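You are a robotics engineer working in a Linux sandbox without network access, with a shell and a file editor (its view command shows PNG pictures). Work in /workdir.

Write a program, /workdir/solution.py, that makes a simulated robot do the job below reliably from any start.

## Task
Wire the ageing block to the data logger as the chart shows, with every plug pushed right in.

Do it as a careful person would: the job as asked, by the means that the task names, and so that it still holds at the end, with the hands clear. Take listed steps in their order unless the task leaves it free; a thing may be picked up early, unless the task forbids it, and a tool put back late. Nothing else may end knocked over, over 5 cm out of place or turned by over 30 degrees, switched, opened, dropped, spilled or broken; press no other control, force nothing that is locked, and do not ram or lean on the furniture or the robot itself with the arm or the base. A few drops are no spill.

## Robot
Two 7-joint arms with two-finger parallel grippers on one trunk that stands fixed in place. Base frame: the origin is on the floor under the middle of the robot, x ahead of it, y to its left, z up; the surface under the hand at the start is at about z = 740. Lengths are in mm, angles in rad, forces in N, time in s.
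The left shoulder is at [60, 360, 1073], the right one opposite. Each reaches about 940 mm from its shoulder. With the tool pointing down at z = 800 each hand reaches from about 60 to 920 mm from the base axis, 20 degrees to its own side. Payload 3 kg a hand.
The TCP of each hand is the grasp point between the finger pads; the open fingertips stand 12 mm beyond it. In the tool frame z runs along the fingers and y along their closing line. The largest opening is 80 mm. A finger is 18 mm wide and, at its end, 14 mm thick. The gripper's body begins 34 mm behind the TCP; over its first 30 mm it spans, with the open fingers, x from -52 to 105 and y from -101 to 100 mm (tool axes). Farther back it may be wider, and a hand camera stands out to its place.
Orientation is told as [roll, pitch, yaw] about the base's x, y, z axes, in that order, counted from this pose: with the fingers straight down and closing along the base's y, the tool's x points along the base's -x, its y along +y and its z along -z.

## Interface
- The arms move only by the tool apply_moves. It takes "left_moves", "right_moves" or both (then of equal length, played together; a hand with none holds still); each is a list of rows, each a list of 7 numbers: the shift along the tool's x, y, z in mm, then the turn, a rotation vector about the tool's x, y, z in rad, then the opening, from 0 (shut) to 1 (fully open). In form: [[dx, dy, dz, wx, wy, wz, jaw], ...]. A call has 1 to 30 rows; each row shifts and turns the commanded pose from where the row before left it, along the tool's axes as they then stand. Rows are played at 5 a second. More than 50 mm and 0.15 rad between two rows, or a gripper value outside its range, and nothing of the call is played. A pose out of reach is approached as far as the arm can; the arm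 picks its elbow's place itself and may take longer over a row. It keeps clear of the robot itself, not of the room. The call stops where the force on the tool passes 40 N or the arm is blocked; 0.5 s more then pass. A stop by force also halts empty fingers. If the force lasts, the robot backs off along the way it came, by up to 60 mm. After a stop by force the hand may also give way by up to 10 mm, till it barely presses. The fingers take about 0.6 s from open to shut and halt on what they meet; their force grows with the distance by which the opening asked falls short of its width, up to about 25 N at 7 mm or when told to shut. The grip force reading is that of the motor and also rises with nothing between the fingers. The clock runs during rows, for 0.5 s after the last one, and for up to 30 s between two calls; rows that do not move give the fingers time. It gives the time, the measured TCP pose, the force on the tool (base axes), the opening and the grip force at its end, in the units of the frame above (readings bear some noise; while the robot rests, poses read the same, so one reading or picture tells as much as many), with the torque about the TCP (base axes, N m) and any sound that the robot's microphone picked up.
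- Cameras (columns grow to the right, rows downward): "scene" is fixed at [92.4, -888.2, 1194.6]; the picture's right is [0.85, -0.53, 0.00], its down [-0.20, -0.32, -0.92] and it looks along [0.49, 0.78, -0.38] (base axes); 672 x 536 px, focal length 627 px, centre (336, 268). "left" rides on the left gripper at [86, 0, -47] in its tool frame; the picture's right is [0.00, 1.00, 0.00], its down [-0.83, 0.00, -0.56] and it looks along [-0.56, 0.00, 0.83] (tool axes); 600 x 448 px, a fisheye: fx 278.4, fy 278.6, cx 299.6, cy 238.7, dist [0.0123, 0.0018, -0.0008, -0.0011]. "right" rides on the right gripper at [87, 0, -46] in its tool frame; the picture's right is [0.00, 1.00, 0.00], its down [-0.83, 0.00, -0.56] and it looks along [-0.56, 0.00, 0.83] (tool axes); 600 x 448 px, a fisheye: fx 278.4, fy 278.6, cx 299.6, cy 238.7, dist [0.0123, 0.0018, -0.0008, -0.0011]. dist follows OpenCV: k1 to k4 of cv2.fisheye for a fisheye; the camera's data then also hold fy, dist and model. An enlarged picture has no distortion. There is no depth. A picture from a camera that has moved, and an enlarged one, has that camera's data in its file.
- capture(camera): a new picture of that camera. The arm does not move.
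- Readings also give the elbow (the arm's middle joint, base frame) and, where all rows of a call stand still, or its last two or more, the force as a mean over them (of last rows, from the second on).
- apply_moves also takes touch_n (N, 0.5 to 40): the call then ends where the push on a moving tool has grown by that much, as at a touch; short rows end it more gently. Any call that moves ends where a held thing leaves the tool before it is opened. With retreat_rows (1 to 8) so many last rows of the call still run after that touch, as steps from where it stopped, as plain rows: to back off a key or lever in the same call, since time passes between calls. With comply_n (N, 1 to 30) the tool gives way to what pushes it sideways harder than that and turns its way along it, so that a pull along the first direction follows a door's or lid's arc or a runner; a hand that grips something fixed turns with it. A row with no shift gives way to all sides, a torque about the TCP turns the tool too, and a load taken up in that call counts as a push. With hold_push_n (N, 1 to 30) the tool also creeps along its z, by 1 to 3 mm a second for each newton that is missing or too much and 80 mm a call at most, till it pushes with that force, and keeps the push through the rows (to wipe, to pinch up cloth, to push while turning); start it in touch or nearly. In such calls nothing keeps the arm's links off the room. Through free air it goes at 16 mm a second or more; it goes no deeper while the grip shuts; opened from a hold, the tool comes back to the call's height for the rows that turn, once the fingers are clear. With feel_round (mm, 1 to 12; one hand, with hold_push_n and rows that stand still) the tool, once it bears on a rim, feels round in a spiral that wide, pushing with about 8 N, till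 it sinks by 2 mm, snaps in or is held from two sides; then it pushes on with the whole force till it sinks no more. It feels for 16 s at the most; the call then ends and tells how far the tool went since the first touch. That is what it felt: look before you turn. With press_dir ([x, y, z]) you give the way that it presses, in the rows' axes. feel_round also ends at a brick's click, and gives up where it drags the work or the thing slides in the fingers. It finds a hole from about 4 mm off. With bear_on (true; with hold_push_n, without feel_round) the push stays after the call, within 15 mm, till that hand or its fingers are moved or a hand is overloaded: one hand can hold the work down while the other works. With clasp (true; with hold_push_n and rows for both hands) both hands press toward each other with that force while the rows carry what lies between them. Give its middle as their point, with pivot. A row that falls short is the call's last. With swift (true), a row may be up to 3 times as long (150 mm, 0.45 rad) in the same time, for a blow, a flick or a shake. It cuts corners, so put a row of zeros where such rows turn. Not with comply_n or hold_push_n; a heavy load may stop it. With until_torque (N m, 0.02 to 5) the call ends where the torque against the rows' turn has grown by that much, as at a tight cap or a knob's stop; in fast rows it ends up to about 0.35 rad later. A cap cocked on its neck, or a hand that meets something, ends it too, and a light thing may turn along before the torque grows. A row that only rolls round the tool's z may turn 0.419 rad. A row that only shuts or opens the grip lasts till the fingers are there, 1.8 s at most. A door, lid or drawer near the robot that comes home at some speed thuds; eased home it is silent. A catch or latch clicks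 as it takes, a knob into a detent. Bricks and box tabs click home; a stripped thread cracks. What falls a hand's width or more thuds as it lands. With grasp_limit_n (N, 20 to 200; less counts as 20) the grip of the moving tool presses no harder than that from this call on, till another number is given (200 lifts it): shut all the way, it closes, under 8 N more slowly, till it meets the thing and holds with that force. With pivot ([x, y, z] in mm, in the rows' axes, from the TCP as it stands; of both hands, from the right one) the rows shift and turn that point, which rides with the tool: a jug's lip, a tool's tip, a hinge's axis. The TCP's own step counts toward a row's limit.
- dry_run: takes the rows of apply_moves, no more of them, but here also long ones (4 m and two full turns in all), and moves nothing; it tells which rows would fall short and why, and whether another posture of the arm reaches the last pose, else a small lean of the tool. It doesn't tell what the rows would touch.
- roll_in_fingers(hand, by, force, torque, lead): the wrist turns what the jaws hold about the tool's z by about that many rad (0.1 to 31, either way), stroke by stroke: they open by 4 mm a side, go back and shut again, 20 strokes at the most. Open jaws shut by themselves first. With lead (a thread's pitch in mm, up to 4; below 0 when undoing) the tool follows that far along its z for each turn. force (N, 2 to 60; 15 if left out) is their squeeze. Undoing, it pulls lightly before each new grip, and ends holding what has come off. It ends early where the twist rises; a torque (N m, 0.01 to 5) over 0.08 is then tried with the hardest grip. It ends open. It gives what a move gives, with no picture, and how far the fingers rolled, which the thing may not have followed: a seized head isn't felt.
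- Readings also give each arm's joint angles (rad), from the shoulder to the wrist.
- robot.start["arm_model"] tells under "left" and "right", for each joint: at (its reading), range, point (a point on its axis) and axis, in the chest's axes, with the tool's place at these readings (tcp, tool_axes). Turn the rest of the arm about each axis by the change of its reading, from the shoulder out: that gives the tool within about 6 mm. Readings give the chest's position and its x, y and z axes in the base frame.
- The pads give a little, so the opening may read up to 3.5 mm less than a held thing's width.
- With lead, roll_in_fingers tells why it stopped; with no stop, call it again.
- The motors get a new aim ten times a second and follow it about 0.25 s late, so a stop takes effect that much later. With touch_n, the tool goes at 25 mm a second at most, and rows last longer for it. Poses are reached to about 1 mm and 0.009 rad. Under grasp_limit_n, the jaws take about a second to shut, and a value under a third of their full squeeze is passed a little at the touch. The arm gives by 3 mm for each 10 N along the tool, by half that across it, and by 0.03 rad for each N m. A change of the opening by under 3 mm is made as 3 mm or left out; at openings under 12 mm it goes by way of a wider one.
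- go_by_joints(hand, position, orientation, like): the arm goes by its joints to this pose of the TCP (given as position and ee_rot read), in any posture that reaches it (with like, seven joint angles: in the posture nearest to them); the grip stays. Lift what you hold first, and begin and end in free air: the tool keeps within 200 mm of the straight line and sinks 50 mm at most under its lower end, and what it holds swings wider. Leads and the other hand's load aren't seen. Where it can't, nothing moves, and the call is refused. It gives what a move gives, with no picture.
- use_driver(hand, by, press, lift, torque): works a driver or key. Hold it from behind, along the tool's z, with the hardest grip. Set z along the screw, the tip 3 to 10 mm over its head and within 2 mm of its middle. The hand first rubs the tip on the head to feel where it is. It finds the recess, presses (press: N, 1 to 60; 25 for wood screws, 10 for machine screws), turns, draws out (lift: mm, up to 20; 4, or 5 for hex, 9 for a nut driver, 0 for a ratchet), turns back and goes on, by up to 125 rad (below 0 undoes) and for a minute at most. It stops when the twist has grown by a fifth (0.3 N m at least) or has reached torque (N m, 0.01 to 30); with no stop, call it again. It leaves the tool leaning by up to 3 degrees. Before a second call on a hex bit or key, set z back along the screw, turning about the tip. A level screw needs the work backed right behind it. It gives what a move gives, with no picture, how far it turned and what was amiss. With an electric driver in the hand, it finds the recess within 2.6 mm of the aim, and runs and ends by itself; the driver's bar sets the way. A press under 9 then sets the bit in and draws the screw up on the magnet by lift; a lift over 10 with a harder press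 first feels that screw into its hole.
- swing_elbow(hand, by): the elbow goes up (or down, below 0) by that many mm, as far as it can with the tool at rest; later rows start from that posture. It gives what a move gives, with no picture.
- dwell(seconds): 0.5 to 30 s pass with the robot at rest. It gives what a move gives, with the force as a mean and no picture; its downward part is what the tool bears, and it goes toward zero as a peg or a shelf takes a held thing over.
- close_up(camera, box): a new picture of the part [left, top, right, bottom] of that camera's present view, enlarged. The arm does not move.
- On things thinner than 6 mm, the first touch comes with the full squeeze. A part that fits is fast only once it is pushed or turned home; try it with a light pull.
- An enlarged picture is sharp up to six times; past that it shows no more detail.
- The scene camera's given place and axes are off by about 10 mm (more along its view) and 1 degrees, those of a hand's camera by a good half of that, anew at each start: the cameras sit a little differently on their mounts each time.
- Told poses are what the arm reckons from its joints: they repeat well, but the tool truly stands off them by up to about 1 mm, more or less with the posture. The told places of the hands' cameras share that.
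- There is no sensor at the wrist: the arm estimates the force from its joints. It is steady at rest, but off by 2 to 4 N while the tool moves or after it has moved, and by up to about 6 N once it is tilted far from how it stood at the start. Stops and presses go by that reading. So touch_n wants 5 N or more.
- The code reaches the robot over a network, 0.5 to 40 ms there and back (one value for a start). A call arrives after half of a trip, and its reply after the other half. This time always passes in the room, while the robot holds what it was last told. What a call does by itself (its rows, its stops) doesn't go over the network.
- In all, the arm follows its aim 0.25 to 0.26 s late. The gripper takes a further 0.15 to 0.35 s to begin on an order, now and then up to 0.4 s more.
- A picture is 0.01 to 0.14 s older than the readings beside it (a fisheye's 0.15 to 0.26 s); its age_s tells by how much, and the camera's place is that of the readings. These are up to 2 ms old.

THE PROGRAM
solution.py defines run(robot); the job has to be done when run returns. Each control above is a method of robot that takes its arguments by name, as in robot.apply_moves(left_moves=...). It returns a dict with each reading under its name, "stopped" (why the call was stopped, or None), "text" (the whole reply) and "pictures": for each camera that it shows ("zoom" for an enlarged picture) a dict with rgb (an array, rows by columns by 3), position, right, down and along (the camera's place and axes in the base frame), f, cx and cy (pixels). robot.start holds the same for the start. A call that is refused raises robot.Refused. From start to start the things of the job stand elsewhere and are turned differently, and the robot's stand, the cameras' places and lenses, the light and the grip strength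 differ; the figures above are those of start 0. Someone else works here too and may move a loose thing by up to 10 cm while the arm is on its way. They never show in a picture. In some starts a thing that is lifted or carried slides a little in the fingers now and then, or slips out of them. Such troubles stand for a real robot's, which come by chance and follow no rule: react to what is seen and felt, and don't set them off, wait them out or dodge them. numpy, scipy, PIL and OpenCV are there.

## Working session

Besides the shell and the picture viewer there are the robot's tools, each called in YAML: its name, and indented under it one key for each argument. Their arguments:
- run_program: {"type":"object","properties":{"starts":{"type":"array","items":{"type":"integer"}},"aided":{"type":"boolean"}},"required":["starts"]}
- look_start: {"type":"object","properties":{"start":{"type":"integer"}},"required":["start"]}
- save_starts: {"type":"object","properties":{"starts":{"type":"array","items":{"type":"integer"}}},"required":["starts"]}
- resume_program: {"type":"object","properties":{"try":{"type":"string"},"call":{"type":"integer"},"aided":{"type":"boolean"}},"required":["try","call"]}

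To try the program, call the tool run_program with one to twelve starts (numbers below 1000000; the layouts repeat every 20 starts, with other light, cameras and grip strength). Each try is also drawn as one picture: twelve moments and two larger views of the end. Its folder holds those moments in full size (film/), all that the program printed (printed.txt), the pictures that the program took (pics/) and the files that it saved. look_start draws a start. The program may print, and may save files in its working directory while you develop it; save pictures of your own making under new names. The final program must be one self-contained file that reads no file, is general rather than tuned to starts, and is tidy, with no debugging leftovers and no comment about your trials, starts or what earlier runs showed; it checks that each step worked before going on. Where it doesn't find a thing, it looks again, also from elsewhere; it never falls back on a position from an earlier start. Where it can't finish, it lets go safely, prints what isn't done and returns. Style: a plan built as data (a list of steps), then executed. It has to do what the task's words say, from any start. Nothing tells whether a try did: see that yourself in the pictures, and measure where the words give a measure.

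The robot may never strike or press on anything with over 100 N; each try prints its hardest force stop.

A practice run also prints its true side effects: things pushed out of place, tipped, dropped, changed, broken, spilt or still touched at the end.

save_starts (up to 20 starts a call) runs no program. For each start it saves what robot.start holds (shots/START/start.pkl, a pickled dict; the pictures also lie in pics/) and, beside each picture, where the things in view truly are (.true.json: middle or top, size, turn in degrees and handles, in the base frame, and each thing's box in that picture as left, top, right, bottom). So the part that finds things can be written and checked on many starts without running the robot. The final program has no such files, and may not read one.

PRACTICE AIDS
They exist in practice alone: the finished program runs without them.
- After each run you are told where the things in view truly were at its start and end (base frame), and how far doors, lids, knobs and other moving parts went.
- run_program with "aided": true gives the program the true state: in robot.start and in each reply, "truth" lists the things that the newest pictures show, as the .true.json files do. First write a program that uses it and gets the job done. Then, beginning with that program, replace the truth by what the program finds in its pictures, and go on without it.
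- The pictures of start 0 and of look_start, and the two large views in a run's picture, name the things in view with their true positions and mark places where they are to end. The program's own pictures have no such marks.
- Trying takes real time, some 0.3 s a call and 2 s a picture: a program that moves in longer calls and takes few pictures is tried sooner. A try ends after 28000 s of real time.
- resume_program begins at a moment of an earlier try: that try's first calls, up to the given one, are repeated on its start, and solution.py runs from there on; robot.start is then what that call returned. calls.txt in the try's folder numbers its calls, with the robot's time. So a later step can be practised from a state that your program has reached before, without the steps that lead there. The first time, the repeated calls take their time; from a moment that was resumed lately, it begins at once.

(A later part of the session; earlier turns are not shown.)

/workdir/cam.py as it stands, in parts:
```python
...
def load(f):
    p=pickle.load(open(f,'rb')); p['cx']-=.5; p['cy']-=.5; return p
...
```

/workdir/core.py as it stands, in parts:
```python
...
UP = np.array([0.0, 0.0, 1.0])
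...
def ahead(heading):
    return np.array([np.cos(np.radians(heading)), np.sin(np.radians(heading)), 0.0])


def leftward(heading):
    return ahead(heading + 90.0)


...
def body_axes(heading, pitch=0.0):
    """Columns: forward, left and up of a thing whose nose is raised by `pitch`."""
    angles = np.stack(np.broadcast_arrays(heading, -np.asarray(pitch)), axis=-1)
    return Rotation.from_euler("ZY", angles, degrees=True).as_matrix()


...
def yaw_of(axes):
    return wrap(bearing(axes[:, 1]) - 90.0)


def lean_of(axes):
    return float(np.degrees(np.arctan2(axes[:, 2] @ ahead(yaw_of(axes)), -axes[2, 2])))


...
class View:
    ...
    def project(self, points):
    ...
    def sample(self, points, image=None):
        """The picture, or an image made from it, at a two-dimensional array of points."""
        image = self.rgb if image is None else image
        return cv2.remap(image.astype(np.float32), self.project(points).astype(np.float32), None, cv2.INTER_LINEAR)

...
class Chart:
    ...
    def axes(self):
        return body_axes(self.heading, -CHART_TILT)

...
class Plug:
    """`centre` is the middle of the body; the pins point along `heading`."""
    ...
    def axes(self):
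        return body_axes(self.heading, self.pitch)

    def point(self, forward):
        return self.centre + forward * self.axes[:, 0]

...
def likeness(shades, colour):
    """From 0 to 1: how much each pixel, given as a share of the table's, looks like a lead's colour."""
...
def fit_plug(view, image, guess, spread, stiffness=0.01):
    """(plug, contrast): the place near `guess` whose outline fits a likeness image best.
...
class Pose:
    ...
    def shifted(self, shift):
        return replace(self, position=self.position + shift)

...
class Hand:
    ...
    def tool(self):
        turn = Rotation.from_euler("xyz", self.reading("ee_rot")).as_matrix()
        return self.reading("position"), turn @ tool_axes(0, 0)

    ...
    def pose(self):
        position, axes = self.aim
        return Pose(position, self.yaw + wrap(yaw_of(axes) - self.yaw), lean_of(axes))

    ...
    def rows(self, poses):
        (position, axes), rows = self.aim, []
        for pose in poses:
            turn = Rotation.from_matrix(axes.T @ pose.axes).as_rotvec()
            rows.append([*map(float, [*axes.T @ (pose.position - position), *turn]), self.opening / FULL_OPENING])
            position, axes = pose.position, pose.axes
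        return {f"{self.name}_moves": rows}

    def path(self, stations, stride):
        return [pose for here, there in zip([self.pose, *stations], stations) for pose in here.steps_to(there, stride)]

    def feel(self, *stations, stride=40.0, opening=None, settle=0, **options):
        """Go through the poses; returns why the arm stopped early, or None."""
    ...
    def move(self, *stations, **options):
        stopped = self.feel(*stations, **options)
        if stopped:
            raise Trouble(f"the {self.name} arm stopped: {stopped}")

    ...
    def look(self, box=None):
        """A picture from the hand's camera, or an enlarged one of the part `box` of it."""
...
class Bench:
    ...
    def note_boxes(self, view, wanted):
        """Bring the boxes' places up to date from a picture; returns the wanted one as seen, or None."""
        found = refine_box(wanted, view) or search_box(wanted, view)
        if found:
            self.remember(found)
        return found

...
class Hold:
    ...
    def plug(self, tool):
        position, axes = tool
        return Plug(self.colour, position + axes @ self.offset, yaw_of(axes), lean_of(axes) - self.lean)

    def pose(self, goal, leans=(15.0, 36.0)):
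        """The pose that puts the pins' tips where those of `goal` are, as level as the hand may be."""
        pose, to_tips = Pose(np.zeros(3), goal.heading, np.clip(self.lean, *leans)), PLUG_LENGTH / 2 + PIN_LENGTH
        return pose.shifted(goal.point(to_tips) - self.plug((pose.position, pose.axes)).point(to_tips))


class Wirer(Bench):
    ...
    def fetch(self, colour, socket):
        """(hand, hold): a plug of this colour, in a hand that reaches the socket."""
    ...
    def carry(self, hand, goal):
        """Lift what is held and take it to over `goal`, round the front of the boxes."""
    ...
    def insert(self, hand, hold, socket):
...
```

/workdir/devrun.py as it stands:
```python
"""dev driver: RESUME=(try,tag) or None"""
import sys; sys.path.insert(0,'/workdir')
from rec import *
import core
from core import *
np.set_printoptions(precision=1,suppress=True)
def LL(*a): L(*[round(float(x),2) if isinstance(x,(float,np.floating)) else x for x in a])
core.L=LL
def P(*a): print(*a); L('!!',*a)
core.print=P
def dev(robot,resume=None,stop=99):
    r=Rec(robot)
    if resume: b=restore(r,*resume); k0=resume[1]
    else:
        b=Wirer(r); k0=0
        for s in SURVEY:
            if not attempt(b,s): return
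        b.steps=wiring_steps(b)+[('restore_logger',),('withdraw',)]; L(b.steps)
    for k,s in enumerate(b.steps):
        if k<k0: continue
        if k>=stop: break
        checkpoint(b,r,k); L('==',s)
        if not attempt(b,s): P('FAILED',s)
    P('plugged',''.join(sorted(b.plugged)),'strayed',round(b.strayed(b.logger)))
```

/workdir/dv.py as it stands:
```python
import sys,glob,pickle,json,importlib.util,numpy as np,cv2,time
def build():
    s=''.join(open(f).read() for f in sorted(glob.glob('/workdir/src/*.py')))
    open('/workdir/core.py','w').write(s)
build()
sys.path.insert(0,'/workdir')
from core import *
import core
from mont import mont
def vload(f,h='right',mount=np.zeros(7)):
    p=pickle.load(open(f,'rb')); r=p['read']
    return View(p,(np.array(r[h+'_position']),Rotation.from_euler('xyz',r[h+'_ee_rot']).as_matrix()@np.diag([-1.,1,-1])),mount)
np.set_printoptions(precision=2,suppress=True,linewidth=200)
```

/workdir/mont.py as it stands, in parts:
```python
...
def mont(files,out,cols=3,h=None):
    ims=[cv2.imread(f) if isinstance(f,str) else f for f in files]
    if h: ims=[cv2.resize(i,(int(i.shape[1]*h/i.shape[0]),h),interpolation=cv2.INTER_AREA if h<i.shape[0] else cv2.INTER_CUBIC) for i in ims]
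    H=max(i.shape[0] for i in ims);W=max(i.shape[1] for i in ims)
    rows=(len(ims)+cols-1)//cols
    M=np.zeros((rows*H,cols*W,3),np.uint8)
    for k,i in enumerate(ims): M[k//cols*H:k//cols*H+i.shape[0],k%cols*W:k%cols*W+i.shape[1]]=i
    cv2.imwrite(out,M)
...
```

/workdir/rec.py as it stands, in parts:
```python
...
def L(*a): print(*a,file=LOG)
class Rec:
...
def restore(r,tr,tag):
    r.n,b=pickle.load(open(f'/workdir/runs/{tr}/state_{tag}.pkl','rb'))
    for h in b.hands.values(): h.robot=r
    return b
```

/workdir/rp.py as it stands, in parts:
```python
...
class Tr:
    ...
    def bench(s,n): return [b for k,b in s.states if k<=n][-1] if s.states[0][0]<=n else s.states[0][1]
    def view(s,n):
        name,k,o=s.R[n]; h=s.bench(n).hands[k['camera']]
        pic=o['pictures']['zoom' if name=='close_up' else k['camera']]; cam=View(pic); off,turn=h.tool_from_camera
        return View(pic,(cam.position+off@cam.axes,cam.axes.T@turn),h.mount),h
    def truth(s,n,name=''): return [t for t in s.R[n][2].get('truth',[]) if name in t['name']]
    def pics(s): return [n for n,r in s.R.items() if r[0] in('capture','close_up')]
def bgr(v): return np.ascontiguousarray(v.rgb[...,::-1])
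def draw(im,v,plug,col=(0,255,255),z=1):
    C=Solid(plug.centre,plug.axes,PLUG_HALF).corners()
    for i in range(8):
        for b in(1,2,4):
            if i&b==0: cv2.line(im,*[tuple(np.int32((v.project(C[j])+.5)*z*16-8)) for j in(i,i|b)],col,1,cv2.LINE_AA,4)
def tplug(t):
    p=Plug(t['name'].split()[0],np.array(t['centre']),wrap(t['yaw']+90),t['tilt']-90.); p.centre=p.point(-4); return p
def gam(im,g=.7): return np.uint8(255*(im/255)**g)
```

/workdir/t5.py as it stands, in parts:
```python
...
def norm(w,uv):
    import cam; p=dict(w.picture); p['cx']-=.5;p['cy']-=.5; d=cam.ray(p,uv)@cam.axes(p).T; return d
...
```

```bash
cd /workdir && grep -n "==\|!!" runs/022_start10/log.txt | cut -c1-200 | head -70; ./lg 022_start10 45 125 190
```

```text
29:!! chart: A-red-2, B-yellow-1, C-green-4, D-blue-5, E-black-3
37:== checkpoint 0 call 34
38:== ('connect', 'green', '4')
76:!! connect green 4: the green plug did not stay in socket 4
122:!! connect green 4: the green plug did not stay in socket 4
161:!! connect green 4: the green plug did not stay in socket 4
218:!! connect green 4: the green plug did not stay in socket 4
221:!! FAILED ('connect', 'green', '4')
222:== checkpoint 1 call 160
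223:== ('connect', 'green', 'C')
232:!! connect green C: the fingers met something above the green plug
244:!! connect green C: the fingers met something above the green plug
256:!! connect green C: the fingers met something above the green plug
268:!! connect green C: the fingers met something above the green plug
271:!! FAILED ('connect', 'green', 'C')
272:== checkpoint 2 call 199
273:== ('connect', 'red', '2')
325:!! connect red 2: the red plug did not stay in socket 2
370:!! connect red 2: the red plug did not stay in socket 2
469:!! connect red 2: the pins did not find socket 2
533:!! connect red 2: the red plug did not stay in socket 2
536:!! FAILED ('connect', 'red', '2')
537:== checkpoint 3 call 401
538:== ('connect', 'red', 'A')
576:!! connect red A: the red plug did not stay in socket A
589:!! connect red A: the right arm stopped: it fell short
634:!! connect red A: the red plug did not stay in socket A
644:!! connect red A: the fingers met something above the red plug
647:!! FAILED ('connect', 'red', 'A')
648:== checkpoint 4 call 481
649:== ('connect', 'blue', 'D')
686:!! connect blue D: the blue plug did not stay in socket D
735:!! connect blue D: the pins did not find socket D
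779:!! connect blue D: the blue plug did not stay in socket D
792:!! connect blue D: the right arm stopped: it fell short
795:!! FAILED ('connect', 'blue', 'D')
796:== checkpoint 5 call 590
797:== ('connect', 'blue', '5')
848:!! connect blue 5: the blue plug did not stay in socket 5
901:!! connect blue 5: the blue plug did not stay in socket 5
954:== checkpoint 6 call 708
955:== ('connect', 'black', '3')
990:!! connect black 3: the pins did not find socket 3
1034:!! connect black 3: the black plug did not stay in socket 3
1079:== checkpoint 7 call 796
1080:== ('connect', 'black', 'E')
1151:!! connect black E: the black plug did not stay in socket E
1160:!! connect black E: the left arm stopped: stopped in row 3 (left hand): the force on the tool passed its limit at 48 N (the readings are from after the stop); the commanded pose is now the measur
1170:!! connect black E: the left arm stopped: stopped in row 3 (left hand): the force on the tool passed its limit at 40 N (the readings are from after the stop); the commanded pose is now the measur
1180:!! connect black E: the left arm stopped: stopped in row 3 (left hand): the force on the tool passed its limit at 42 N (the readings are from after the stop); the commanded pose is now the measur
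1183:!! FAILED ('connect', 'black', 'E')
1184:== checkpoint 8 call 876
1185:== ('connect', 'yellow', 'B')
1220:!! connect yellow B: the pins did not find socket B
1264:== checkpoint 9 call 933
1265:== ('connect', 'yellow', '1')
1286:!! connect yellow 1: the fingers met something above the yellow plug
1298:!! connect yellow 1: the fingers met something above the yellow plug
1310:!! connect yellow 1: the fingers met something above the yellow plug
1322:!! connect yellow 1: the fingers met something above the yellow plug
1325:!! FAILED ('connect', 'yellow', '1')
1326:== checkpoint 10 call 983
1327:== ('restore_logger',)
1330:!! restore_logger: the logger cannot be shifted the way it has to go
1335:!! restore_logger: the logger cannot be shifted the way it has to go
1348:!! restore_logger: the logger cannot be shifted the way it has to go
1353:!! restore_logger: the logger cannot be shifted the way it has to go
1356:!! FAILED ('restore_logger',)
1357:== checkpoint 11 call 1007
1358:== ('withdraw',)
#40 fetch/pick l 4 [469.5,-77.7,781.5] [0,-20,-64] F [-1.6,0.6,0.3] w 30.0  
#41 fetch/pick l 7 [469.8,-77.7,756.9] [0,-20,-64] F [2.1,0.3,1.1] w 30.0  
#42 pick/set_opening l 5 [469.7,-77.8,757.0] [0,-20,-64] F [0.2,0.6,1.4] w 20.8  
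#43 insert/carry l 15 [478.5,-220.2,850.1] [0,-20,-2] F [0.3,0.3,-1.1] w 20.8  
#44 connect/insert capture left
#45 connect/insert l 9 [503.9,-221.3,795.9] [0,-20,-2] F [0.6,0.4,0.3] w 20.8  
#46 connect/insert close_up left
   aim 1 [-0.7  0.2 -1. ] plug [ 0.9 -0.1 -4.4] -12.81 0.42
#47 connect/insert l 5 [516.1,-220.7,796.9] [0,-33,-2] F [-2.2,-0.6,-0.9] w 20.8  
#48 connect/insert l 5 [523.4,-221.0,796.6] [0,-33,-1] F [-5.4,0.4,1.7] w 20.8  
   entry 0 0 10.84 False
#49 connect/insert l 4 [523.5,-222.5,796.4] [0,-33,-2] F [-12.2,3.0,1.0] w 20.8  
   push 6 10.75 -12.29 False
#50 connect/insert l 4 [524.0,-222.8,796.6] [0,-33,-2] F [-18.2,2.5,0.6] w 20.8  
   push 4 10.23 -18.27 False
#51 connect/insert l 5 [528.0,-224.4,797.6] [0,-33,-2] F [-20.5,-0.7,1.3] w 20.8  
   push 2 6.19 -20.47 False
#52 connect/insert l 4 [529.6,-224.1,797.8] [0,-33,-2] F [-21.4,-3.5,1.9] w 20.8  
   push 0 4.59 -21.28 False
#53 connect/insert l 4 [537.3,-222.6,797.7] [0,-33,-2] F [-17.3,-5.4,2.1] w 20.8  
   push -2 -3.07 -17.12 False
#54 connect/insert l 3 [537.3,-222.5,797.6] [0,-33,-2] F [-19.8,-6.2,3.4] w 20.8  
   push -4 -3.07 -19.6 False
#55 connect/insert l 4 [541.2,-221.8,796.7] [0,-33,-2] F [-17.7,-3.0,2.6] w 20.8  
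   push -6 -7.04 -17.6 False
#56 insert/let_go l 2 [541.3,-221.7,796.7] [0,-33,-2] F [-18.8,-3.0,2.0] w 20.8  
#57 let_go/set_opening l 5 [551.5,-216.5,795.0] [0,-33,-1] F [0.7,-0.4,-0.7] w 27.2  
#58 insert/let_go l 4 [544.6,-216.3,835.0] [0,-33,-1] F [-0.2,-1.5,-2.0] w 27.2  
#59 insert/confirm l 5 [520.3,-220.6,879.7] [0,-12,-2] F [0.1,-0.3,-0.1] w 27.2  
#60 insert/confirm capture left
   seated green 4 3.24 -0.0
!! connect green 4: the green plug did not stay in socket 4
#61 attempt/recover l 2 [520.3,-220.3,904.7] [0,-12,-2] F [0.6,0.7,-1.5] w 27.2  
#62 attempt/recover r 1 [371.2,-470.0,1020.6] [0,0,0] F [0.8,-0.7,-0.5] w 80.0  
#63 find_plugs/map_round l 18 [370.5,469.0,1020.9] [0,0,0] F [-1.1,0.5,-0.8] w 27.2  
#64 find_plugs/map_round r 10 [515.5,-232.6,972.4] [0,15,0] F [2.0,0.0,0.1] w 80.0  
#65 find_plugs/map_round capture right
#66 fetch/pick r 7 [536.2,-213.5,840.7] [0,-20,-1] F [-1.0,2.6,-2.1] w 30.0  
#67 fetch/pick capture right
   pick [ 543.3 -213.4  746.5] -1.38 [0.1 0.5 0. ] -0.82 0.5
#68 fetch/pick r 3 [536.1,-212.9,781.2] [0,-20,-2] F [-0.5,-1.6,-1.7] w 30.0  
#69 fetch/pick r 7 [536.5,-212.6,756.3] [0,-20,-2] F [0.0,-0.2,-0.2] w 30.0  
#70 pick/set_opening r 5 [536.5,-212.3,756.2] [0,-20,-2] F [0.2,0.3,-0.3] w 20.8  
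#71 insert/carry r 8 [496.2,-233.6,850.3] [0,-20,3] F [0.6,-0.9,0.8] w 20.8  
#72 connect/insert capture right
#73 connect/insert r 9 [521.0,-231.0,794.9] [0,-20,3] F [-0.4,0.7,0.3] w 20.8  
#74 connect/insert close_up right
   aim 1 [-1.1 -0.4 -1.6] plug [ 1.2 -0.  -2.7] -7.15 0.72
#75 connect/insert r 5 [533.9,-230.4,794.5] [0,-27,3] F [-1.6,-0.5,-0.1] w 20.8  
#76 connect/insert r 5 [540.8,-230.6,794.6] [0,-27,3] F [0.4,0.9,0.8] w 20.8 TOUCH5
   entry 0 0 11.98 True
#77 connect/insert r 4 [533.9,-229.8,798.2] [0,-28,3] F [-0.2,0.6,0.5] w 20.8  
#78 connect/insert r 5 [541.1,-230.3,797.5] [0,-28,3] F [-0.6,0.3,-0.3] w 20.8 TOUCH5
   entry 0 3 11.59 True
#79 connect/insert r 4 [533.5,-229.8,791.9] [0,-27,3] F [1.0,-1.8,-1.6] w 20.8  
#80 connect/insert r 6 [542.2,-230.3,791.3] [0,-27,3] F [-0.5,-0.8,-1.3] w 20.8 TOUCH6
   entry 0 -3 10.64 True
#81 connect/insert r 4 [544.6,-230.6,790.3] [0,-27,2] F [-7.0,-3.4,-6.6] w 20.8  
   push 6 8.19 -7.15 False
#82 connect/insert r 4 [546.5,-231.2,790.1] [0,-27,3] F [-7.1,-4.0,-7.9] w 20.8  
   push 4 6.32 -7.28 False
#83 connect/insert r 4 [549.5,-231.8,790.7] [0,-27,2] F [-8.0,-6.0,-10.7] w 20.8  
   push 2 3.33 -8.27 False
#84 connect/insert r 4 [551.4,-231.0,791.0] [0,-27,2] F [-8.0,-6.6,-10.9] w 20.8  
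   push 0 1.39 -8.3 False
#85 connect/insert r 4 [555.2,-228.9,790.9] [0,-27,2] F [-7.6,-4.9,-11.3] w 20.8  
   push -2 -2.49 -7.82 False
#86 connect/insert r 3 [557.2,-229.7,792.4] [0,-27,2] F [-7.9,-5.0,-10.8] w 20.8  
   push -4 -4.45 -8.12 False
#87 connect/insert r 3 [558.6,-229.3,791.4] [0,-28,3] F [-8.1,-5.0,-10.3] w 20.8  
   push -6 -5.92 -8.32 False
#88 insert/let_go r 2 [558.6,-229.3,791.4] [0,-28,3] F [-8.0,-5.1,-10.3] w 20.8  
#89 let_go/set_opening r 5 [561.7,-226.4,795.3] [0,-28,3] F [-2.0,0.6,-1.1] w 27.2  
#90 insert/let_go r 4 [554.1,-227.3,835.3] [0,-28,3] F [-0.9,1.4,-1.7] w 27.2  
#91 insert/confirm r 5 [535.8,-229.7,881.0] [0,-12,3] F [0.0,2.3,0.4] w 27.2  
#92 insert/confirm capture right
   seated green 4 4.24 0.01
!! connect green 4: the green plug did not stay in socket 4
#93 attempt/recover l 1 [369.1,469.9,1020.7] [0,0,0] F [0.9,-0.2,-1.1] w 27.2  
#94 attempt/recover r 2 [535.7,-229.0,905.8] [0,-12,3] F [1.0,0.5,0.2] w 27.2  
#95 find_plugs/map_round r 6 [530.6,-235.9,973.7] [0,14,0] F [0.4,-0.8,0.2] w 79.6  
```

View /workdir/v/m.png

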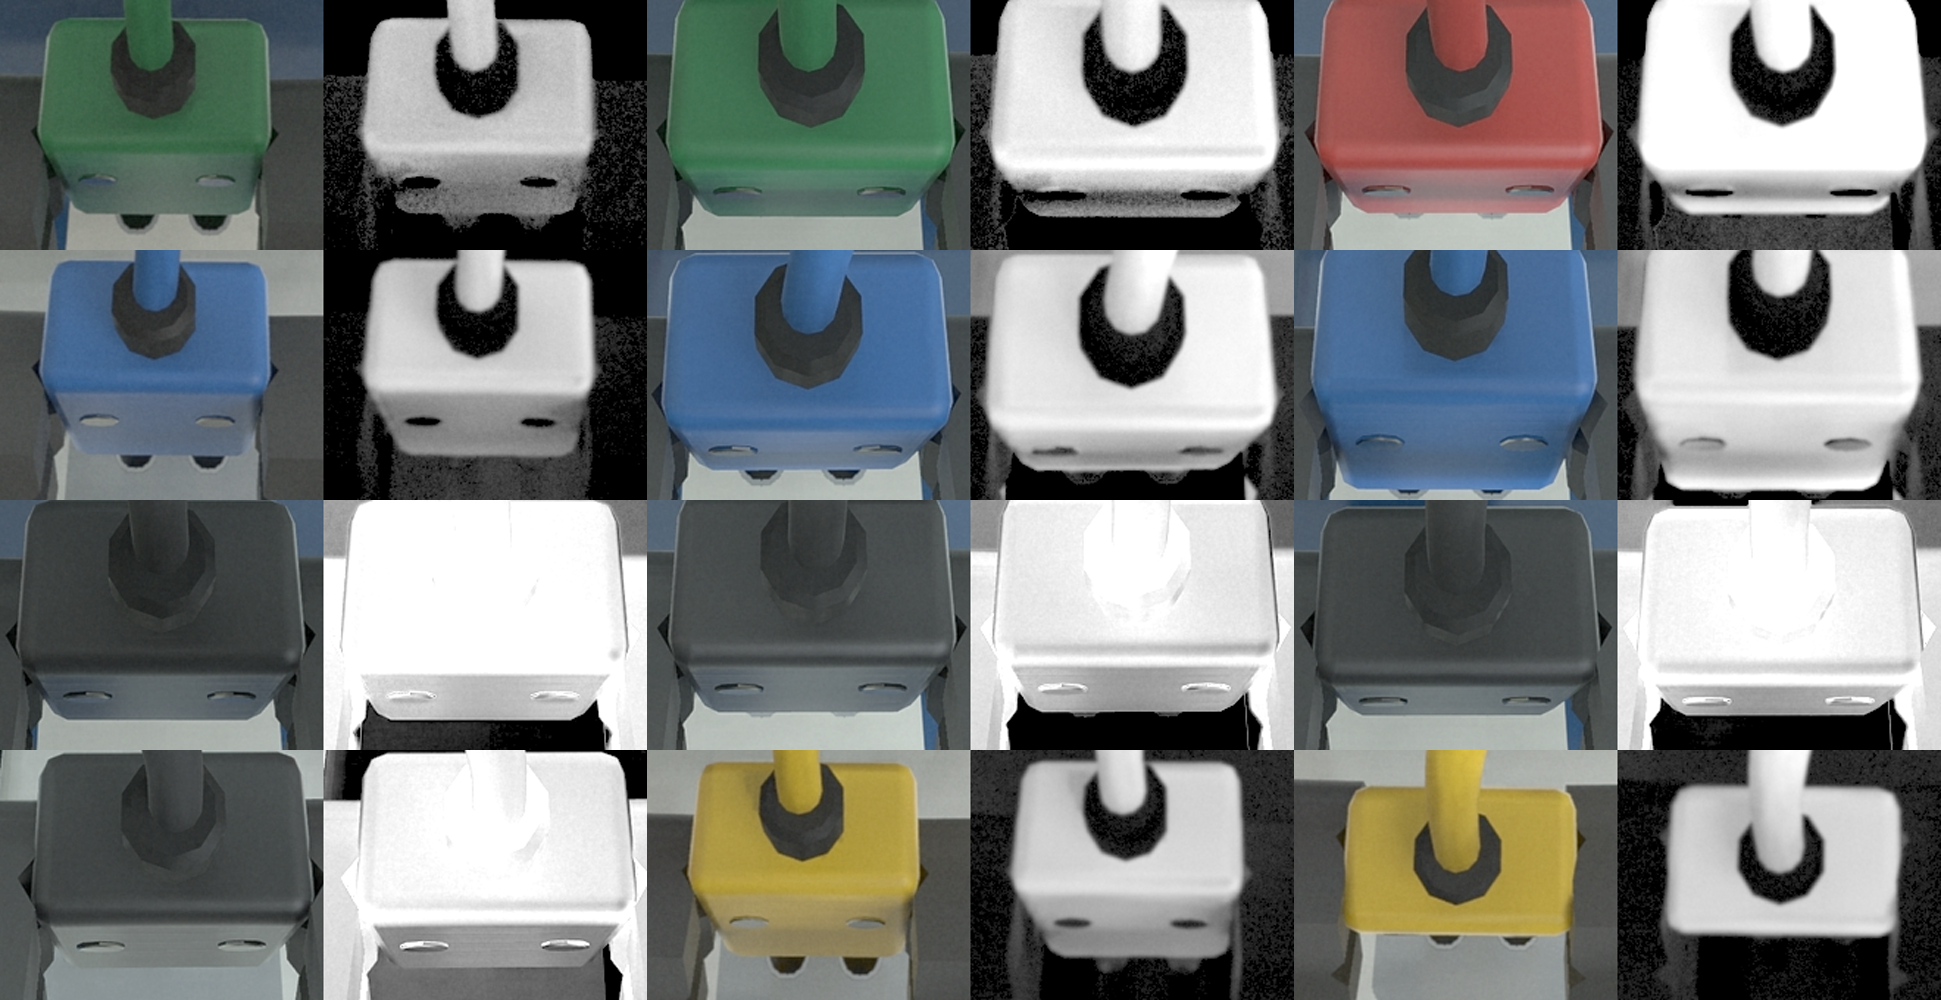

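View /workdir/start0/pics/000_scene.png

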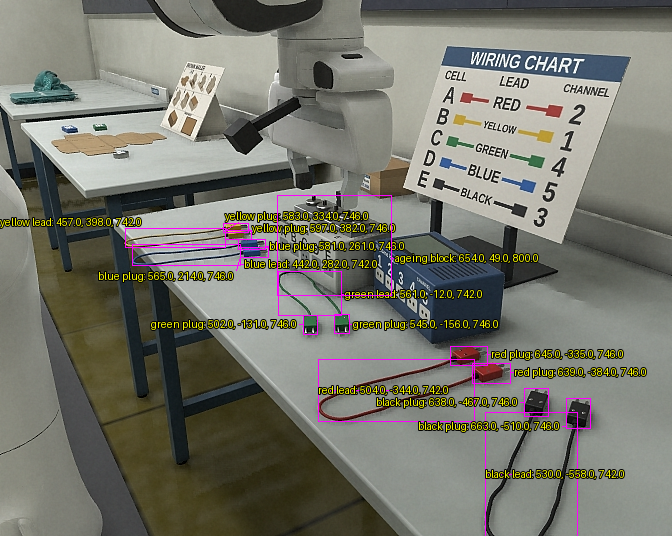

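```bash
cd /workdir && cat > t13.py <<'EOF'
from rp import *
T=Tr('022_start10')
N=[n for n in T.pics() if T.R[n][0]=='close_up' and n>34]
D=[]
for n in N:
    v,h=T.view(n); b=T.bench(n)
    P=[tplug(t) for t in T.truth(n,'plug') if np.linalg.norm(t['centre']-v.tool[0])<25]
    if not P: print(n,'none'); continue
    p=P[0]
    bx=[t for t in T.truth(n) if t['name'] in('ageing block','data logger')]
    D.append((n,v,h.name,h.shade,p,bx,b))
    print(n,h.name,p.colour,(p.centre-v.tool[0])@body_axes(yaw_of(v.tool[1])),round(p.pitch,1),round(p.heading-yaw_of(v.tool[1]),1),round(lean_of(v.tool[1]),1),v.tool[0],[t['name'] for t in bx])
pickle.dump(D,open('zooms.pkl','wb'))
print(T.truth(N[0]))
EOF
python t13.py
```

```text
46 left green [  5.7    0.41 -11.13] 0.0 -0.3 20.1 [ 504.29 -221.1   796.13] ['data logger']
74 right green [ 7.23  0.12 -9.85] 1.0 0.3 20.2 [ 520.79 -230.67  794.78] ['data logger']
105 right green [ 6.21 -0.51 -6.27] -11.0 0.1 20.2 [ 535.87 -233.54  795.03] ['data logger']
132 right green [ 6.4  -0.26 -9.1 ] 0.0 -0.4 19.5 [ 553.72 -240.59  794.1 ] ['data logger']
219 right red [  7.23  -0.09 -10.02] 0.0 0.1 19.7 [ 514.99 -166.24  795.02] ['data logger']
250 right red [ 7.05 -0.08 -9.42] 0.0 -0.3 20.1 [ 530.05 -159.49  795.42] ['data logger']
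339 right red [ 6.98  0.56 -4.12] -17.0 0.3 20.1 [ 512.21 -147.9   794.29] ['data logger']
373 right red [ 7.45 -0.19 -9.94] -1.0 -0.1 19.6 [ 511.56 -148.23  795.01] ['data logger']
413 left red [ 5.59  0.16 -9.42] -1.0 0.3 19.9 [527.42 134.53 794.49] ['ageing block']
457 left red [  6.58   0.63 -10.3 ] 0.0 0.4 20.2 [545.46 145.08 795.3 ] ['ageing block', 'data logger']
492 left blue [  6.67   0.24 -10.  ] 0.0 -0.1 19.9 [531.59  35.34 796.  ] ['ageing block']
530 left blue [ 5.87 -0.05 -9.93] 0.0 -0.1 19.7 [543.29  22.75 794.93] ['ageing block', 'data logger']
562 left blue [ 6.86 -0.61 -9.45] 0.0 0.3 19.8 [542.38  23.34 794.45] ['ageing block', 'data logger']
614 right blue [ 6.42 -0.44 -9.32] 0.0 -0.0 20.1 [ 525.64 -255.84  795.32] ['data logger']
654 right blue [  5.77   0.51 -10.74] -1.0 -0.0 19.7 [ 540.25 -267.68  794.81] ['data logger']
694 right blue [  5.83   0.43 -11.63] 5.0 -0.6 19.7 [ 554.25 -271.18  794.29] ['data logger']
719 right black [  6.74   0.39 -10.24] 0.0 -0.2 19.8 [ 549.32 -191.16  795.24] ['data logger']
751 right black [ 7.08  0.01 -9.67] 0.0 0.0 19.9 [ 548.98 -192.16  794.67] ['data logger']
778 right black [ 8.2   0.22 -9.82] -2.0 0.1 19.9 [ 565.87 -189.27  794.96] ['data logger']
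833 right black [ 8.67 -0.63 -9.94] 0.0 0.3 20.0 [549.44 -28.22 794.94] ['ageing block']
887 left yellow [  6.07  -0.04 -10.17] 0.0 0.9 19.9 [565.95  85.49 795.17] ['ageing block']
919 left yellow [ 6.94 -0.78 -6.83] -11.0 -0.2 20.0 [565.18  85.32 794.59] ['ageing block']
[{'name': 'red lead', 'centre': [432.0, -389.0, 742.0], 'corners': [[552.0, -398.0, 746.0], [536.0, -351.0, 746.0], [337.0, -380.0, 742.0], [339.0, -413.0, 742.0]], 'top_z': 746.0}, {'name': 'red plug', 'centre': [560.0, -343.0, 746.0], 'size': [22.0, 13.0, 56.0], 'yaw': -71.0, 'tilt': 90, 'foot_top_z': [740.0, 753.0]}, {'name': 'red plug', 'centre': [577.0, -390.0, 746.0], 'size': [22.0, 13.0, 56.0], 'yaw': -71.0, 'tilt': 90, 'foot_top_z': [740.0, 753.0]}, {'name': 'yellow lead', 'centre': [397.0, 279.0, 743.0], 'corners': [[507.0, 314.0, 748.0], [480.0, 357.0, 746.0], [306.0, 245.0, 742.0], [328.0, 217.0, 742.0]], 'top_z': 748.0}, {'name': 'yellow plug', 'centre': [503.0, 371.0, 746.0], 'size': [22.0, 13.0, 56.0], 'yaw': -58.0, 'tilt': 90, 'foot_top_z': [740.0, 753.0]}, {'name': 'yellow plug', 'centre': [529.0, 328.0, 747.0], 'size': [22.0, 13.0, 56.0], 'yaw': -58.0, 'tilt': 88, 'foot_top_z': [739.0, 754.0]}, {'name': 'green lead', 'centre': [371.0, -230.0, 749.0], 'corners': [[488.0, -221.0, 785.0], [282.0, -200.0, 730.0], [279.0, -234.0, 732.0], [473.0, -243.0, 746.0]], 'top_z': 785.0}, {'name': 'green plug', 'centre': [514.0, -221.0, 785.0], 'size': [22.0, 13.0, 56.0], 'yaw': -92.0, 'tilt': 90, 'foot_top_z': [779.0, 792.0]}, {'name': 'green plug', 'centre': [497.0, -234.0, 746.0], 'size': [22.0, 13.0, 56.0], 'yaw': -69.0, 'tilt': 90, 'foot_top_z': [740.0, 753.0]}, {'name': 'blue lead', 'centre': [426.0, 273.0, 745.0], 'corners': [[542.0, 277.0, 747.0], [341.0, 312.0, 746.0], [330.0, 277.0, 746.0],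 [533.0, 228.0, 746.0]], 'top_z': 747.0}, {'name': 'blue plug', 'centre': [568.0, 276.0, 746.0], 'size': [22.0, 13.0, 56.0], 'yaw': -93.0, 'tilt': 90, 'foot_top_z': [740.0, 753.0]}, {'name': 'blue plug', 'centre': [558.0, 225.0, 746.0], 'size': [22.0, 13.0, 56.0], 'yaw': -96.0, 'tilt': 90, 'foot_top_z': [740.0, 753.0]}, {'name': 'black lead', 'centre': [354.0, -451.0, 740.0], 'corners': [[469.0, -438.0, 746.0], [260.0, -424.0, 733.0], [259.0, -458.0, 734.0], [464.0, -487.0, 746.0]], 'top_z': 746.0}, {'name': 'black plug', 'centre': [495.0, -440.0, 746.0], 'size': [22.0, 13.0, 56.0], 'yaw': -96.0, 'tilt': 90, 'foot_top_z': [740.0, 753.0]}, {'name': 'black plug', 'centre': [490.0, -490.0, 746.0], 'size': [22.0, 13.0, 56.0], 'yaw': -96.0, 'tilt': 90, 'foot_top_z': [740.0, 753.0]}, {'name': 'data logger', 'centre': [624.0, -185.0, 790.0], 'size': [210.0, 120.0, 100.0], 'yaw': -92.0, 'tilt': 0, 'foot_top_z': [740.0, 840.0]}]
```

```bash
cd /workdir && cat > t14.py <<'EOF'
from rp import *
D=pickle.load(open('zooms.pkl','rb'))
def oc(view, image, centres, axes, step):
    inner = PLUG_HALF - PLUG_ROUNDING
    points = (EDGE_SIDES + EDGE_SHARES[:, None] * EDGE_WAYS) * inner
    rays = points - np.einsum("nji,nj->ni", axes, view.position - centres)[:, None]
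    outward = np.cross(EDGE_WAYS, rays)
    breadth = np.linalg.norm(outward, axis=-1, keepdims=True) + 1e-9
    outward *= np.sign((outward * EDGE_SIDES).sum(axis=-1, keepdims=True)) / breadth
    on_outline = (rays * EDGE_SIDES + EDGE_WAYS).prod(axis=-1) < 0
    weights = on_outline * breadth[..., 0] * (EDGE_WAYS @ (inner / [8, 8, 3]))/np.linalg.norm(rays,axis=-1)
    inside, outside = (
        view.sample(centres[:, None] + (points + (PLUG_ROUNDING + off) * outward) @ axes.transpose(0, 2, 1), image)
        for off in (-step*K[3], step*K[3]))
    d=inside-outside
    e=K[0]*d[...,3]+K[1]*np.tanh(np.linalg.norm(d[...,:3],axis=-1)/K[2])
    return (e * weights).sum(axis=1) / weights.sum(axis=1)
core.outline_contrast=oc
def ev(show=False):
    E=[];ims=[]
    for n,v,hn,shade,p,bx,b in D:
        yaw=yaw_of(v.tool[1]); A=body_axes(yaw)
        g=Plug(p.colour,v.tool[0]+A@[6.8,0,-9.8],yaw,0.)
        sh=cv2.GaussianBlur((v.rgb/shade).astype(np.float32),(0,0),1.0)
        im=np.dstack([np.log(sh+.05),np.sqrt(likeness(sh,p.colour))]).astype(np.float32)
        f,c=fit_plug(v,im,g,(4,.7,4,1,10),stiffness=K[4])
        e=(f.point(32)-p.point(32))@A; E.append([*e,f.pitch-p.pitch,c])
        if show:
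            print(n,hn,p.colour,e,round(f.pitch,1),p.pitch,round(c,2),(f.centre-g.centre)@A)
            i=gam(bgr(v)); draw(i,v,f); cc=np.int32(v.project(p.centre)); ims.append(i[cc[1]-95:cc[1]+85,cc[0]-120:cc[0]+120])
    E=np.array(E); print(K,E.mean(0),E.std(0),np.abs(E-np.median(E,0)).max(0))
    if show: mont(ims,'v/m.png',6,240)
for K in([.5,.5,.3,1,.01],[0,1,.3,1,.01],[.5,.5,.3,.5,.01],[.3,.7,.15,.5,.01],[.3,.7,.6,.5,.01],[0,1,.3,.4,.01]): ev()
K=[.5,.5,.3,.5,.01]; ev(True)
EOF
python t14.py
```

```text
[0.5, 0.5, 0.3, 1, 0.01] [ 0.95 -0.08 -2.99 -2.45  0.73] [1.71 0.42 3.73 4.78 0.08] [ 3.51  0.79 10.02 11.09  0.16]
[0, 1, 0.3, 1, 0.01] [ 0.65 -0.02 -0.39  0.53  0.93] [1.36 0.45 2.91 3.82 0.02] [ 2.61  0.98  8.75 10.93  0.05]
[0.5, 0.5, 0.3, 0.5, 0.01] [ 3.27  0.01 -1.74 -0.39  0.69] [1.21 0.42 2.4  3.15 0.05] [2.93 0.94 6.68 8.91 0.13]
[0.3, 0.7, 0.15, 0.5, 0.01] [ 2.64 -0.07 -1.85 -0.71  0.8 ] [1.1  0.44 2.43 3.19 0.03] [2.81 1.   6.82 8.66 0.08]
[0.3, 0.7, 0.6, 0.5, 0.01] [ 2.97 -0.08 -1.48 -0.2   0.69] [1.12 0.48 1.89 2.43 0.04] [3.44 1.06 6.64 8.26 0.08]
[0, 1, 0.3, 0.4, 0.01] [ 2.79  0.05 -1.13  0.23  0.9 ] [1.03 0.55 2.82 3.49 0.02] [ 2.38  1.06 10.27 12.02  0.05]
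46 left green [ 2.58 -0.23 -1.21] -0.9 0.0 0.65 [ 1.49  0.05 -2.07]
74 right green [ 0.5  -0.48 -7.74] -8.2 1.0 0.7 [ 1.25 -0.14 -2.69]
105 right green [4.2  0.17 5.08] -2.7 -11.0 0.8 [ 3.05 -0.15  4.03]
132 right green [ 3.53  0.45 -1.84] -0.4 0.0 0.75 [ 3.13 -0.04 -0.92]
219 right red [ 2.85  0.08 -1.62] -0.3 0.0 0.78 [ 3.28  0.   -1.67]
250 right red [ 2.39  0.35 -1.58] 0.1 0.0 0.77 [ 2.64 -0.   -1.27]
339 right red [ 2.95 -0.76 -0.94] -15.8 -17.0 0.75 [2.95 0.05 4.12]
373 right red [ 3.    0.56 -1.21] -0.5 -1.0 0.78 [ 3.65  0.07 -1.62]
413 left red [ 3.01 -0.41 -1.25] -0.7 -1.0 0.68 [ 1.8  -0.08 -1.04]
457 left red [ 2.54 -0.85 -1.94] -0.7 0.0 0.67 [ 2.31 -0.05 -2.07]
492 left blue [ 2.85 -0.12 -1.91] -0.3 0.0 0.65 [ 2.72  0.02 -1.91]
530 left blue [ 2.38  0.36 -1.8 ] -0.2 0.0 0.66 [ 1.44  0.13 -1.81]
562 left blue [ 2.08  0.22 -2.43] -0.6 0.0 0.65 [ 2.15 -0.07 -1.73]
614 right blue [ 2.39  0.32 -1.95] -1.3 0.0 0.65 [ 2.01 -0.11 -0.75]
654 right blue [ 3.07 -0.33 -0.83] -0.8 -1.0 0.65 [ 2.03  0.03 -1.89]
694 right blue [ 4.59 -0.01 -1.12] 4.5 5.0 0.65 [ 3.6   0.09 -2.68]
719 right black [ 5.93  0.11 -1.03] 0.8 0.0 0.64 [ 5.87  0.16 -1.89]
751 right black [ 4.91  0.1  -1.65] 0.5 0.0 0.61 [ 5.19  0.23 -1.79]
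778 right black [ 4.51 -0.11 -0.62] -1.1 -2.0 0.65 [ 5.89 -0.08 -1.11]
833 right black [ 5.49  0.37 -7.98] -7.8 0.0 0.68 [ 7.65 -0.06 -3.79]
887 left yellow [ 3.17 -0.43 -1.86] -0.4 0.0 0.64 [ 2.43 -0.07 -2.02]
919 left yellow [ 3.05  0.87 -0.92] -9.6 -11.0 0.71 [ 3.06 -0.01  1.3 ]
[0.5, 0.5, 0.3, 0.5, 0.01] [ 3.27  0.01 -1.74 -0.39  0.69] [1.21 0.42 2.4  3.15 0.05] [2.93 0.94 6.68 8.91 0.13]
```

View /workdir/v/m.png

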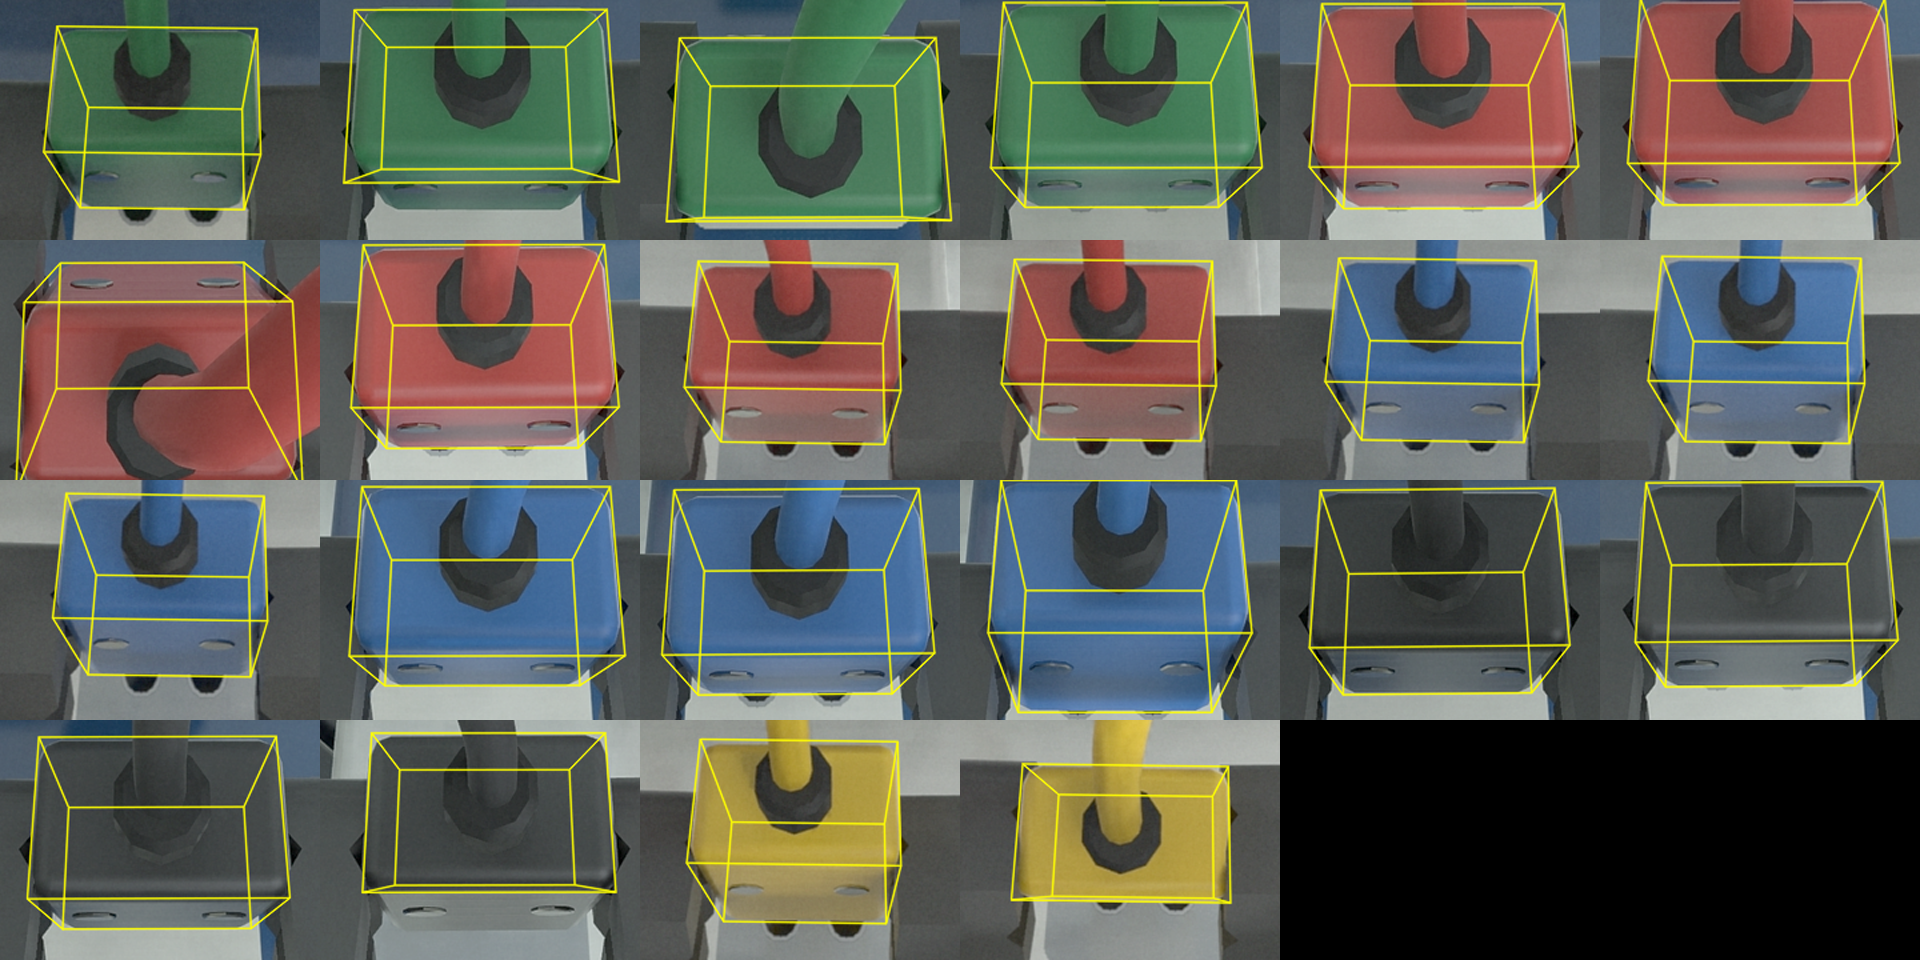

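```bash
cd /workdir && cat > t14.py <<'EOF'
from rp import *
D=pickle.load(open('zooms.pkl','rb'))
def oc(view, image, centres, axes, step):
    R=K['R']; inner = PLUG_HALF - R
    points = (EDGE_SIDES + EDGE_SHARES[:, None] * EDGE_WAYS) * inner
    rays = points - np.einsum("nji,nj->ni", axes, view.position - centres)[:, None]
    outward = np.cross(EDGE_WAYS, rays)
    breadth = np.linalg.norm(outward, axis=-1, keepdims=True) + 1e-9
    outward *= np.sign((outward * EDGE_SIDES).sum(axis=-1, keepdims=True)) / breadth
    facing=(rays*EDGE_SIDES<0).sum(-1)
    on_outline = facing==1
    weights = breadth[..., 0] * (EDGE_WAYS @ (inner / [8, 8, 3]))/np.linalg.norm(rays,axis=-1)
    off0=np.where(on_outline,R,K['C'])[...,None]
    inside, outside = (
        view.sample(centres[:, None] + (points + (off0 + off) * outward) @ axes.transpose(0, 2, 1), image)
        for off in (-step*K['s'], step*K['s']))
    d=inside-outside
    g=np.tanh(np.linalg.norm(d[...,:3],axis=-1)/K['k'])
    e=on_outline*(K['l']*d[...,3]+(1-K['l'])*g-K['b'])+K['c']*(facing==2)*(g-K['b'])
    return (e * weights).sum(axis=1) / 32
core.outline_contrast=oc
def ev(show=False):
    E=[];ims=[]
    for n,v,hn,shade,p,bx,b in D:
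        yaw=yaw_of(v.tool[1]); A=body_axes(yaw)
        g=Plug(p.colour,v.tool[0]+A@[6.8,0,-9.8],yaw,0.)
        sh=cv2.GaussianBlur((v.rgb/shade).astype(np.float32),(0,0),1.0)
        im=np.dstack([np.log(sh+.05),np.sqrt(likeness(sh,p.colour))]).astype(np.float32)
        f,c=fit_plug(v,im,g,(3,.7,4,1,10),stiffness=K['st'])
        e=(f.point(32)-p.point(32))@A; E.append([*e,f.pitch-p.pitch,c])
        if show:
            print(n,hn,p.colour,e,round(f.pitch,1),p.pitch,round(c,2),(f.centre-g.centre)@A)
            i=gam(bgr(v)); draw(i,v,f); cc=np.int32(v.project(p.centre)); ims.append(i[cc[1]-95:cc[1]+85,cc[0]-120:cc[0]+120])
    E=np.array(E); print(list(K.values()),np.median(E,0),E.std(0),np.sort(np.abs(E-np.median(E,0))[:,2])[-4:])
    if show: mont(ims,'v/m.png',6,240)
K0=dict(R=1.2,C=1.2,s=.5,k=.3,l=.3,b=.3,c=0,st=.02)
if __name__=='__main__':
  for ch in({},dict(c=.5),dict(R=1.8),dict(R=2.4),dict(b=.1),dict(b=.5),dict(k=.6),dict(k=.15),dict(l=0),dict(st=.05),dict(s=.7),dict(s=.35)):
    K=K0|ch; print(ch,end=' '); ev()
EOF
python t14.py
```

```text
{} [1.2, 1.2, 0.5, 0.3, 0.3, 0.3, 0, 0.02] [ 2.35 -0.03 -1.42 -0.3   0.51] [0.82 0.42 3.03 3.77 0.04] [ 1.2   6.53  8.88 10.25]
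{'c': 0.5} [1.2, 1.2, 0.5, 0.3, 0.3, 0.3, 0.5, 0.02] [ 2.76 -0.07 -1.35  0.18  0.6 ] [0.89 0.41 2.24 2.61 0.04] [1.03 1.15 6.33 8.71]
{'R': 1.8} [1.8, 1.2, 0.5, 0.3, 0.3, 0.3, 0, 0.02] [ 1.74 -0.13 -1.14 -0.02  0.48] [0.79 0.47 3.09 3.86 0.04] [ 1.03  6.3   9.07 10.6 ]
{'R': 2.4} [2.4, 1.2, 0.5, 0.3, 0.3, 0.3, 0, 0.02] [ 1.14 -0.07 -0.98  0.2   0.45] [0.71 0.45 2.31 2.85 0.04] [0.87 0.89 6.12 9.38]
{'b': 0.1} [1.2, 1.2, 0.5, 0.3, 0.3, 0.1, 0, 0.02] [ 1.78 -0.08 -0.77  1.57  0.76] [1.1  0.42 5.51 7.05 0.06] [11.59 12.66 12.85 13.08]
{'b': 0.5} [1.2, 1.2, 0.5, 0.3, 0.3, 0.5, 0, 0.02] [ 2.25 -0.08 -1.43 -0.41  0.28] [0.8  0.46 2.33 2.84 0.04] [1.06 1.18 6.62 9.02]
{'k': 0.6} [1.2, 1.2, 0.5, 0.6, 0.3, 0.3, 0, 0.02] [ 2.17 -0.13 -1.61 -0.47  0.41] [0.74 0.47 2.91 3.79 0.05] [ 1.21  5.12  6.72 10.9 ]
{'k': 0.15} [1.2, 1.2, 0.5, 0.15, 0.3, 0.3, 0, 0.02] [ 2.2  -0.15 -1.35 -0.27  0.55] [0.82 0.45 3.01 3.76 0.04] [ 1.39  6.41  8.88 10.21]
{'l': 0} [1.2, 1.2, 0.5, 0.3, 0, 0.3, 0, 0.02] [ 1.22 -0.11  9.34 13.12  0.76] [0.99 0.51 2.96 4.   0.06] [ 2.99  3.    3.98 10.26]
{'st': 0.05} [1.2, 1.2, 0.5, 0.3, 0.3, 0.3, 0, 0.05] [ 1.59 -0.12 -1.44 -0.63  0.5 ] [0.73 0.43 2.27 2.8  0.04] [1.03 1.32 6.48 8.84]
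{'s': 0.7} [1.2, 1.2, 0.7, 0.3, 0.3, 0.3, 0, 0.02] [ 1.7  -0.15 -1.06  0.13  0.55] [0.82 0.47 3.67 4.74 0.05] [ 6.32  8.3   9.8  11.83]
{'s': 0.35} [1.2, 1.2, 0.35, 0.3, 0.3, 0.3, 0, 0.02] [ 2.68 -0.07 -1.19 -0.09  0.46] [0.79 0.47 3.35 4.23 0.04] [ 1.24  6.31  8.78 12.12]
```

```bash
cd /workdir && python -c "import dv" && cat > solution.py <<'EOF'
import sys; sys.path.insert(0,'/workdir')
from devrun import *
def tp(r,h):
    P=[t for t in r.truth if 'plug' in t['name'] and np.linalg.norm(np.array(t['centre'])-h.tool[0])<30]
    lg=[t for t in r.truth if t['name']=='data logger']
    return [(t['centre'],t['yaw'],t['tilt']) for t in P+lg]
def run(robot):
    r=Rec(robot); b=restore(r,'022_start10',0)
    h,hold=b.fetch('green','4')
    b.carry(h,hold.pose(b.seat('4',gap=60))); b.note_boxes(h.look(),b.logger)
    h.move(hold.pose(b.seat('4',gap=35)).at(110),hold.pose(b.seat('4',gap=35)),stride=15)
    for sock,offs in(('4',[(0,0),(0,3.5),(0,-3.5),(3.5,0),(0,5.5),(0,-5.5),(-3,3)]),):
      for l,u in offs:
        seat=b.seat(sock); way=ahead(seat.heading)
        at=lambda g: hold.pose(replace(seat,centre=seat.centre-g*way+l*leftward(seat.heading)+u*UP))
        gap=lambda: (seat.centre-hold.plug(h.tool).centre)@seat.axes
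        h.move(at(24),stride=5); h.move(at(18),stride=5,settle=1)
        t0=h.reply['time_s']
        h.reply=r.apply_moves(**h.rows([h.pose]*2),hold_push_n=10,feel_round=8,press_dir=(way@h.aim[1]).tolist())
        h.aim=h.tool
        L('OFF',l,u,'gap',gap(),'t',h.reply['time_s']-t0,h.reply['text'][:420].replace('\n',' | '))
        v=h.look(); L(tp(r,h))
        h.feel(h.pose.shifted(-20*way),stride=4); b.note_boxes(h.look(),b.logger); L(tp(r,h))
EOF
```

```text
(no output)
```

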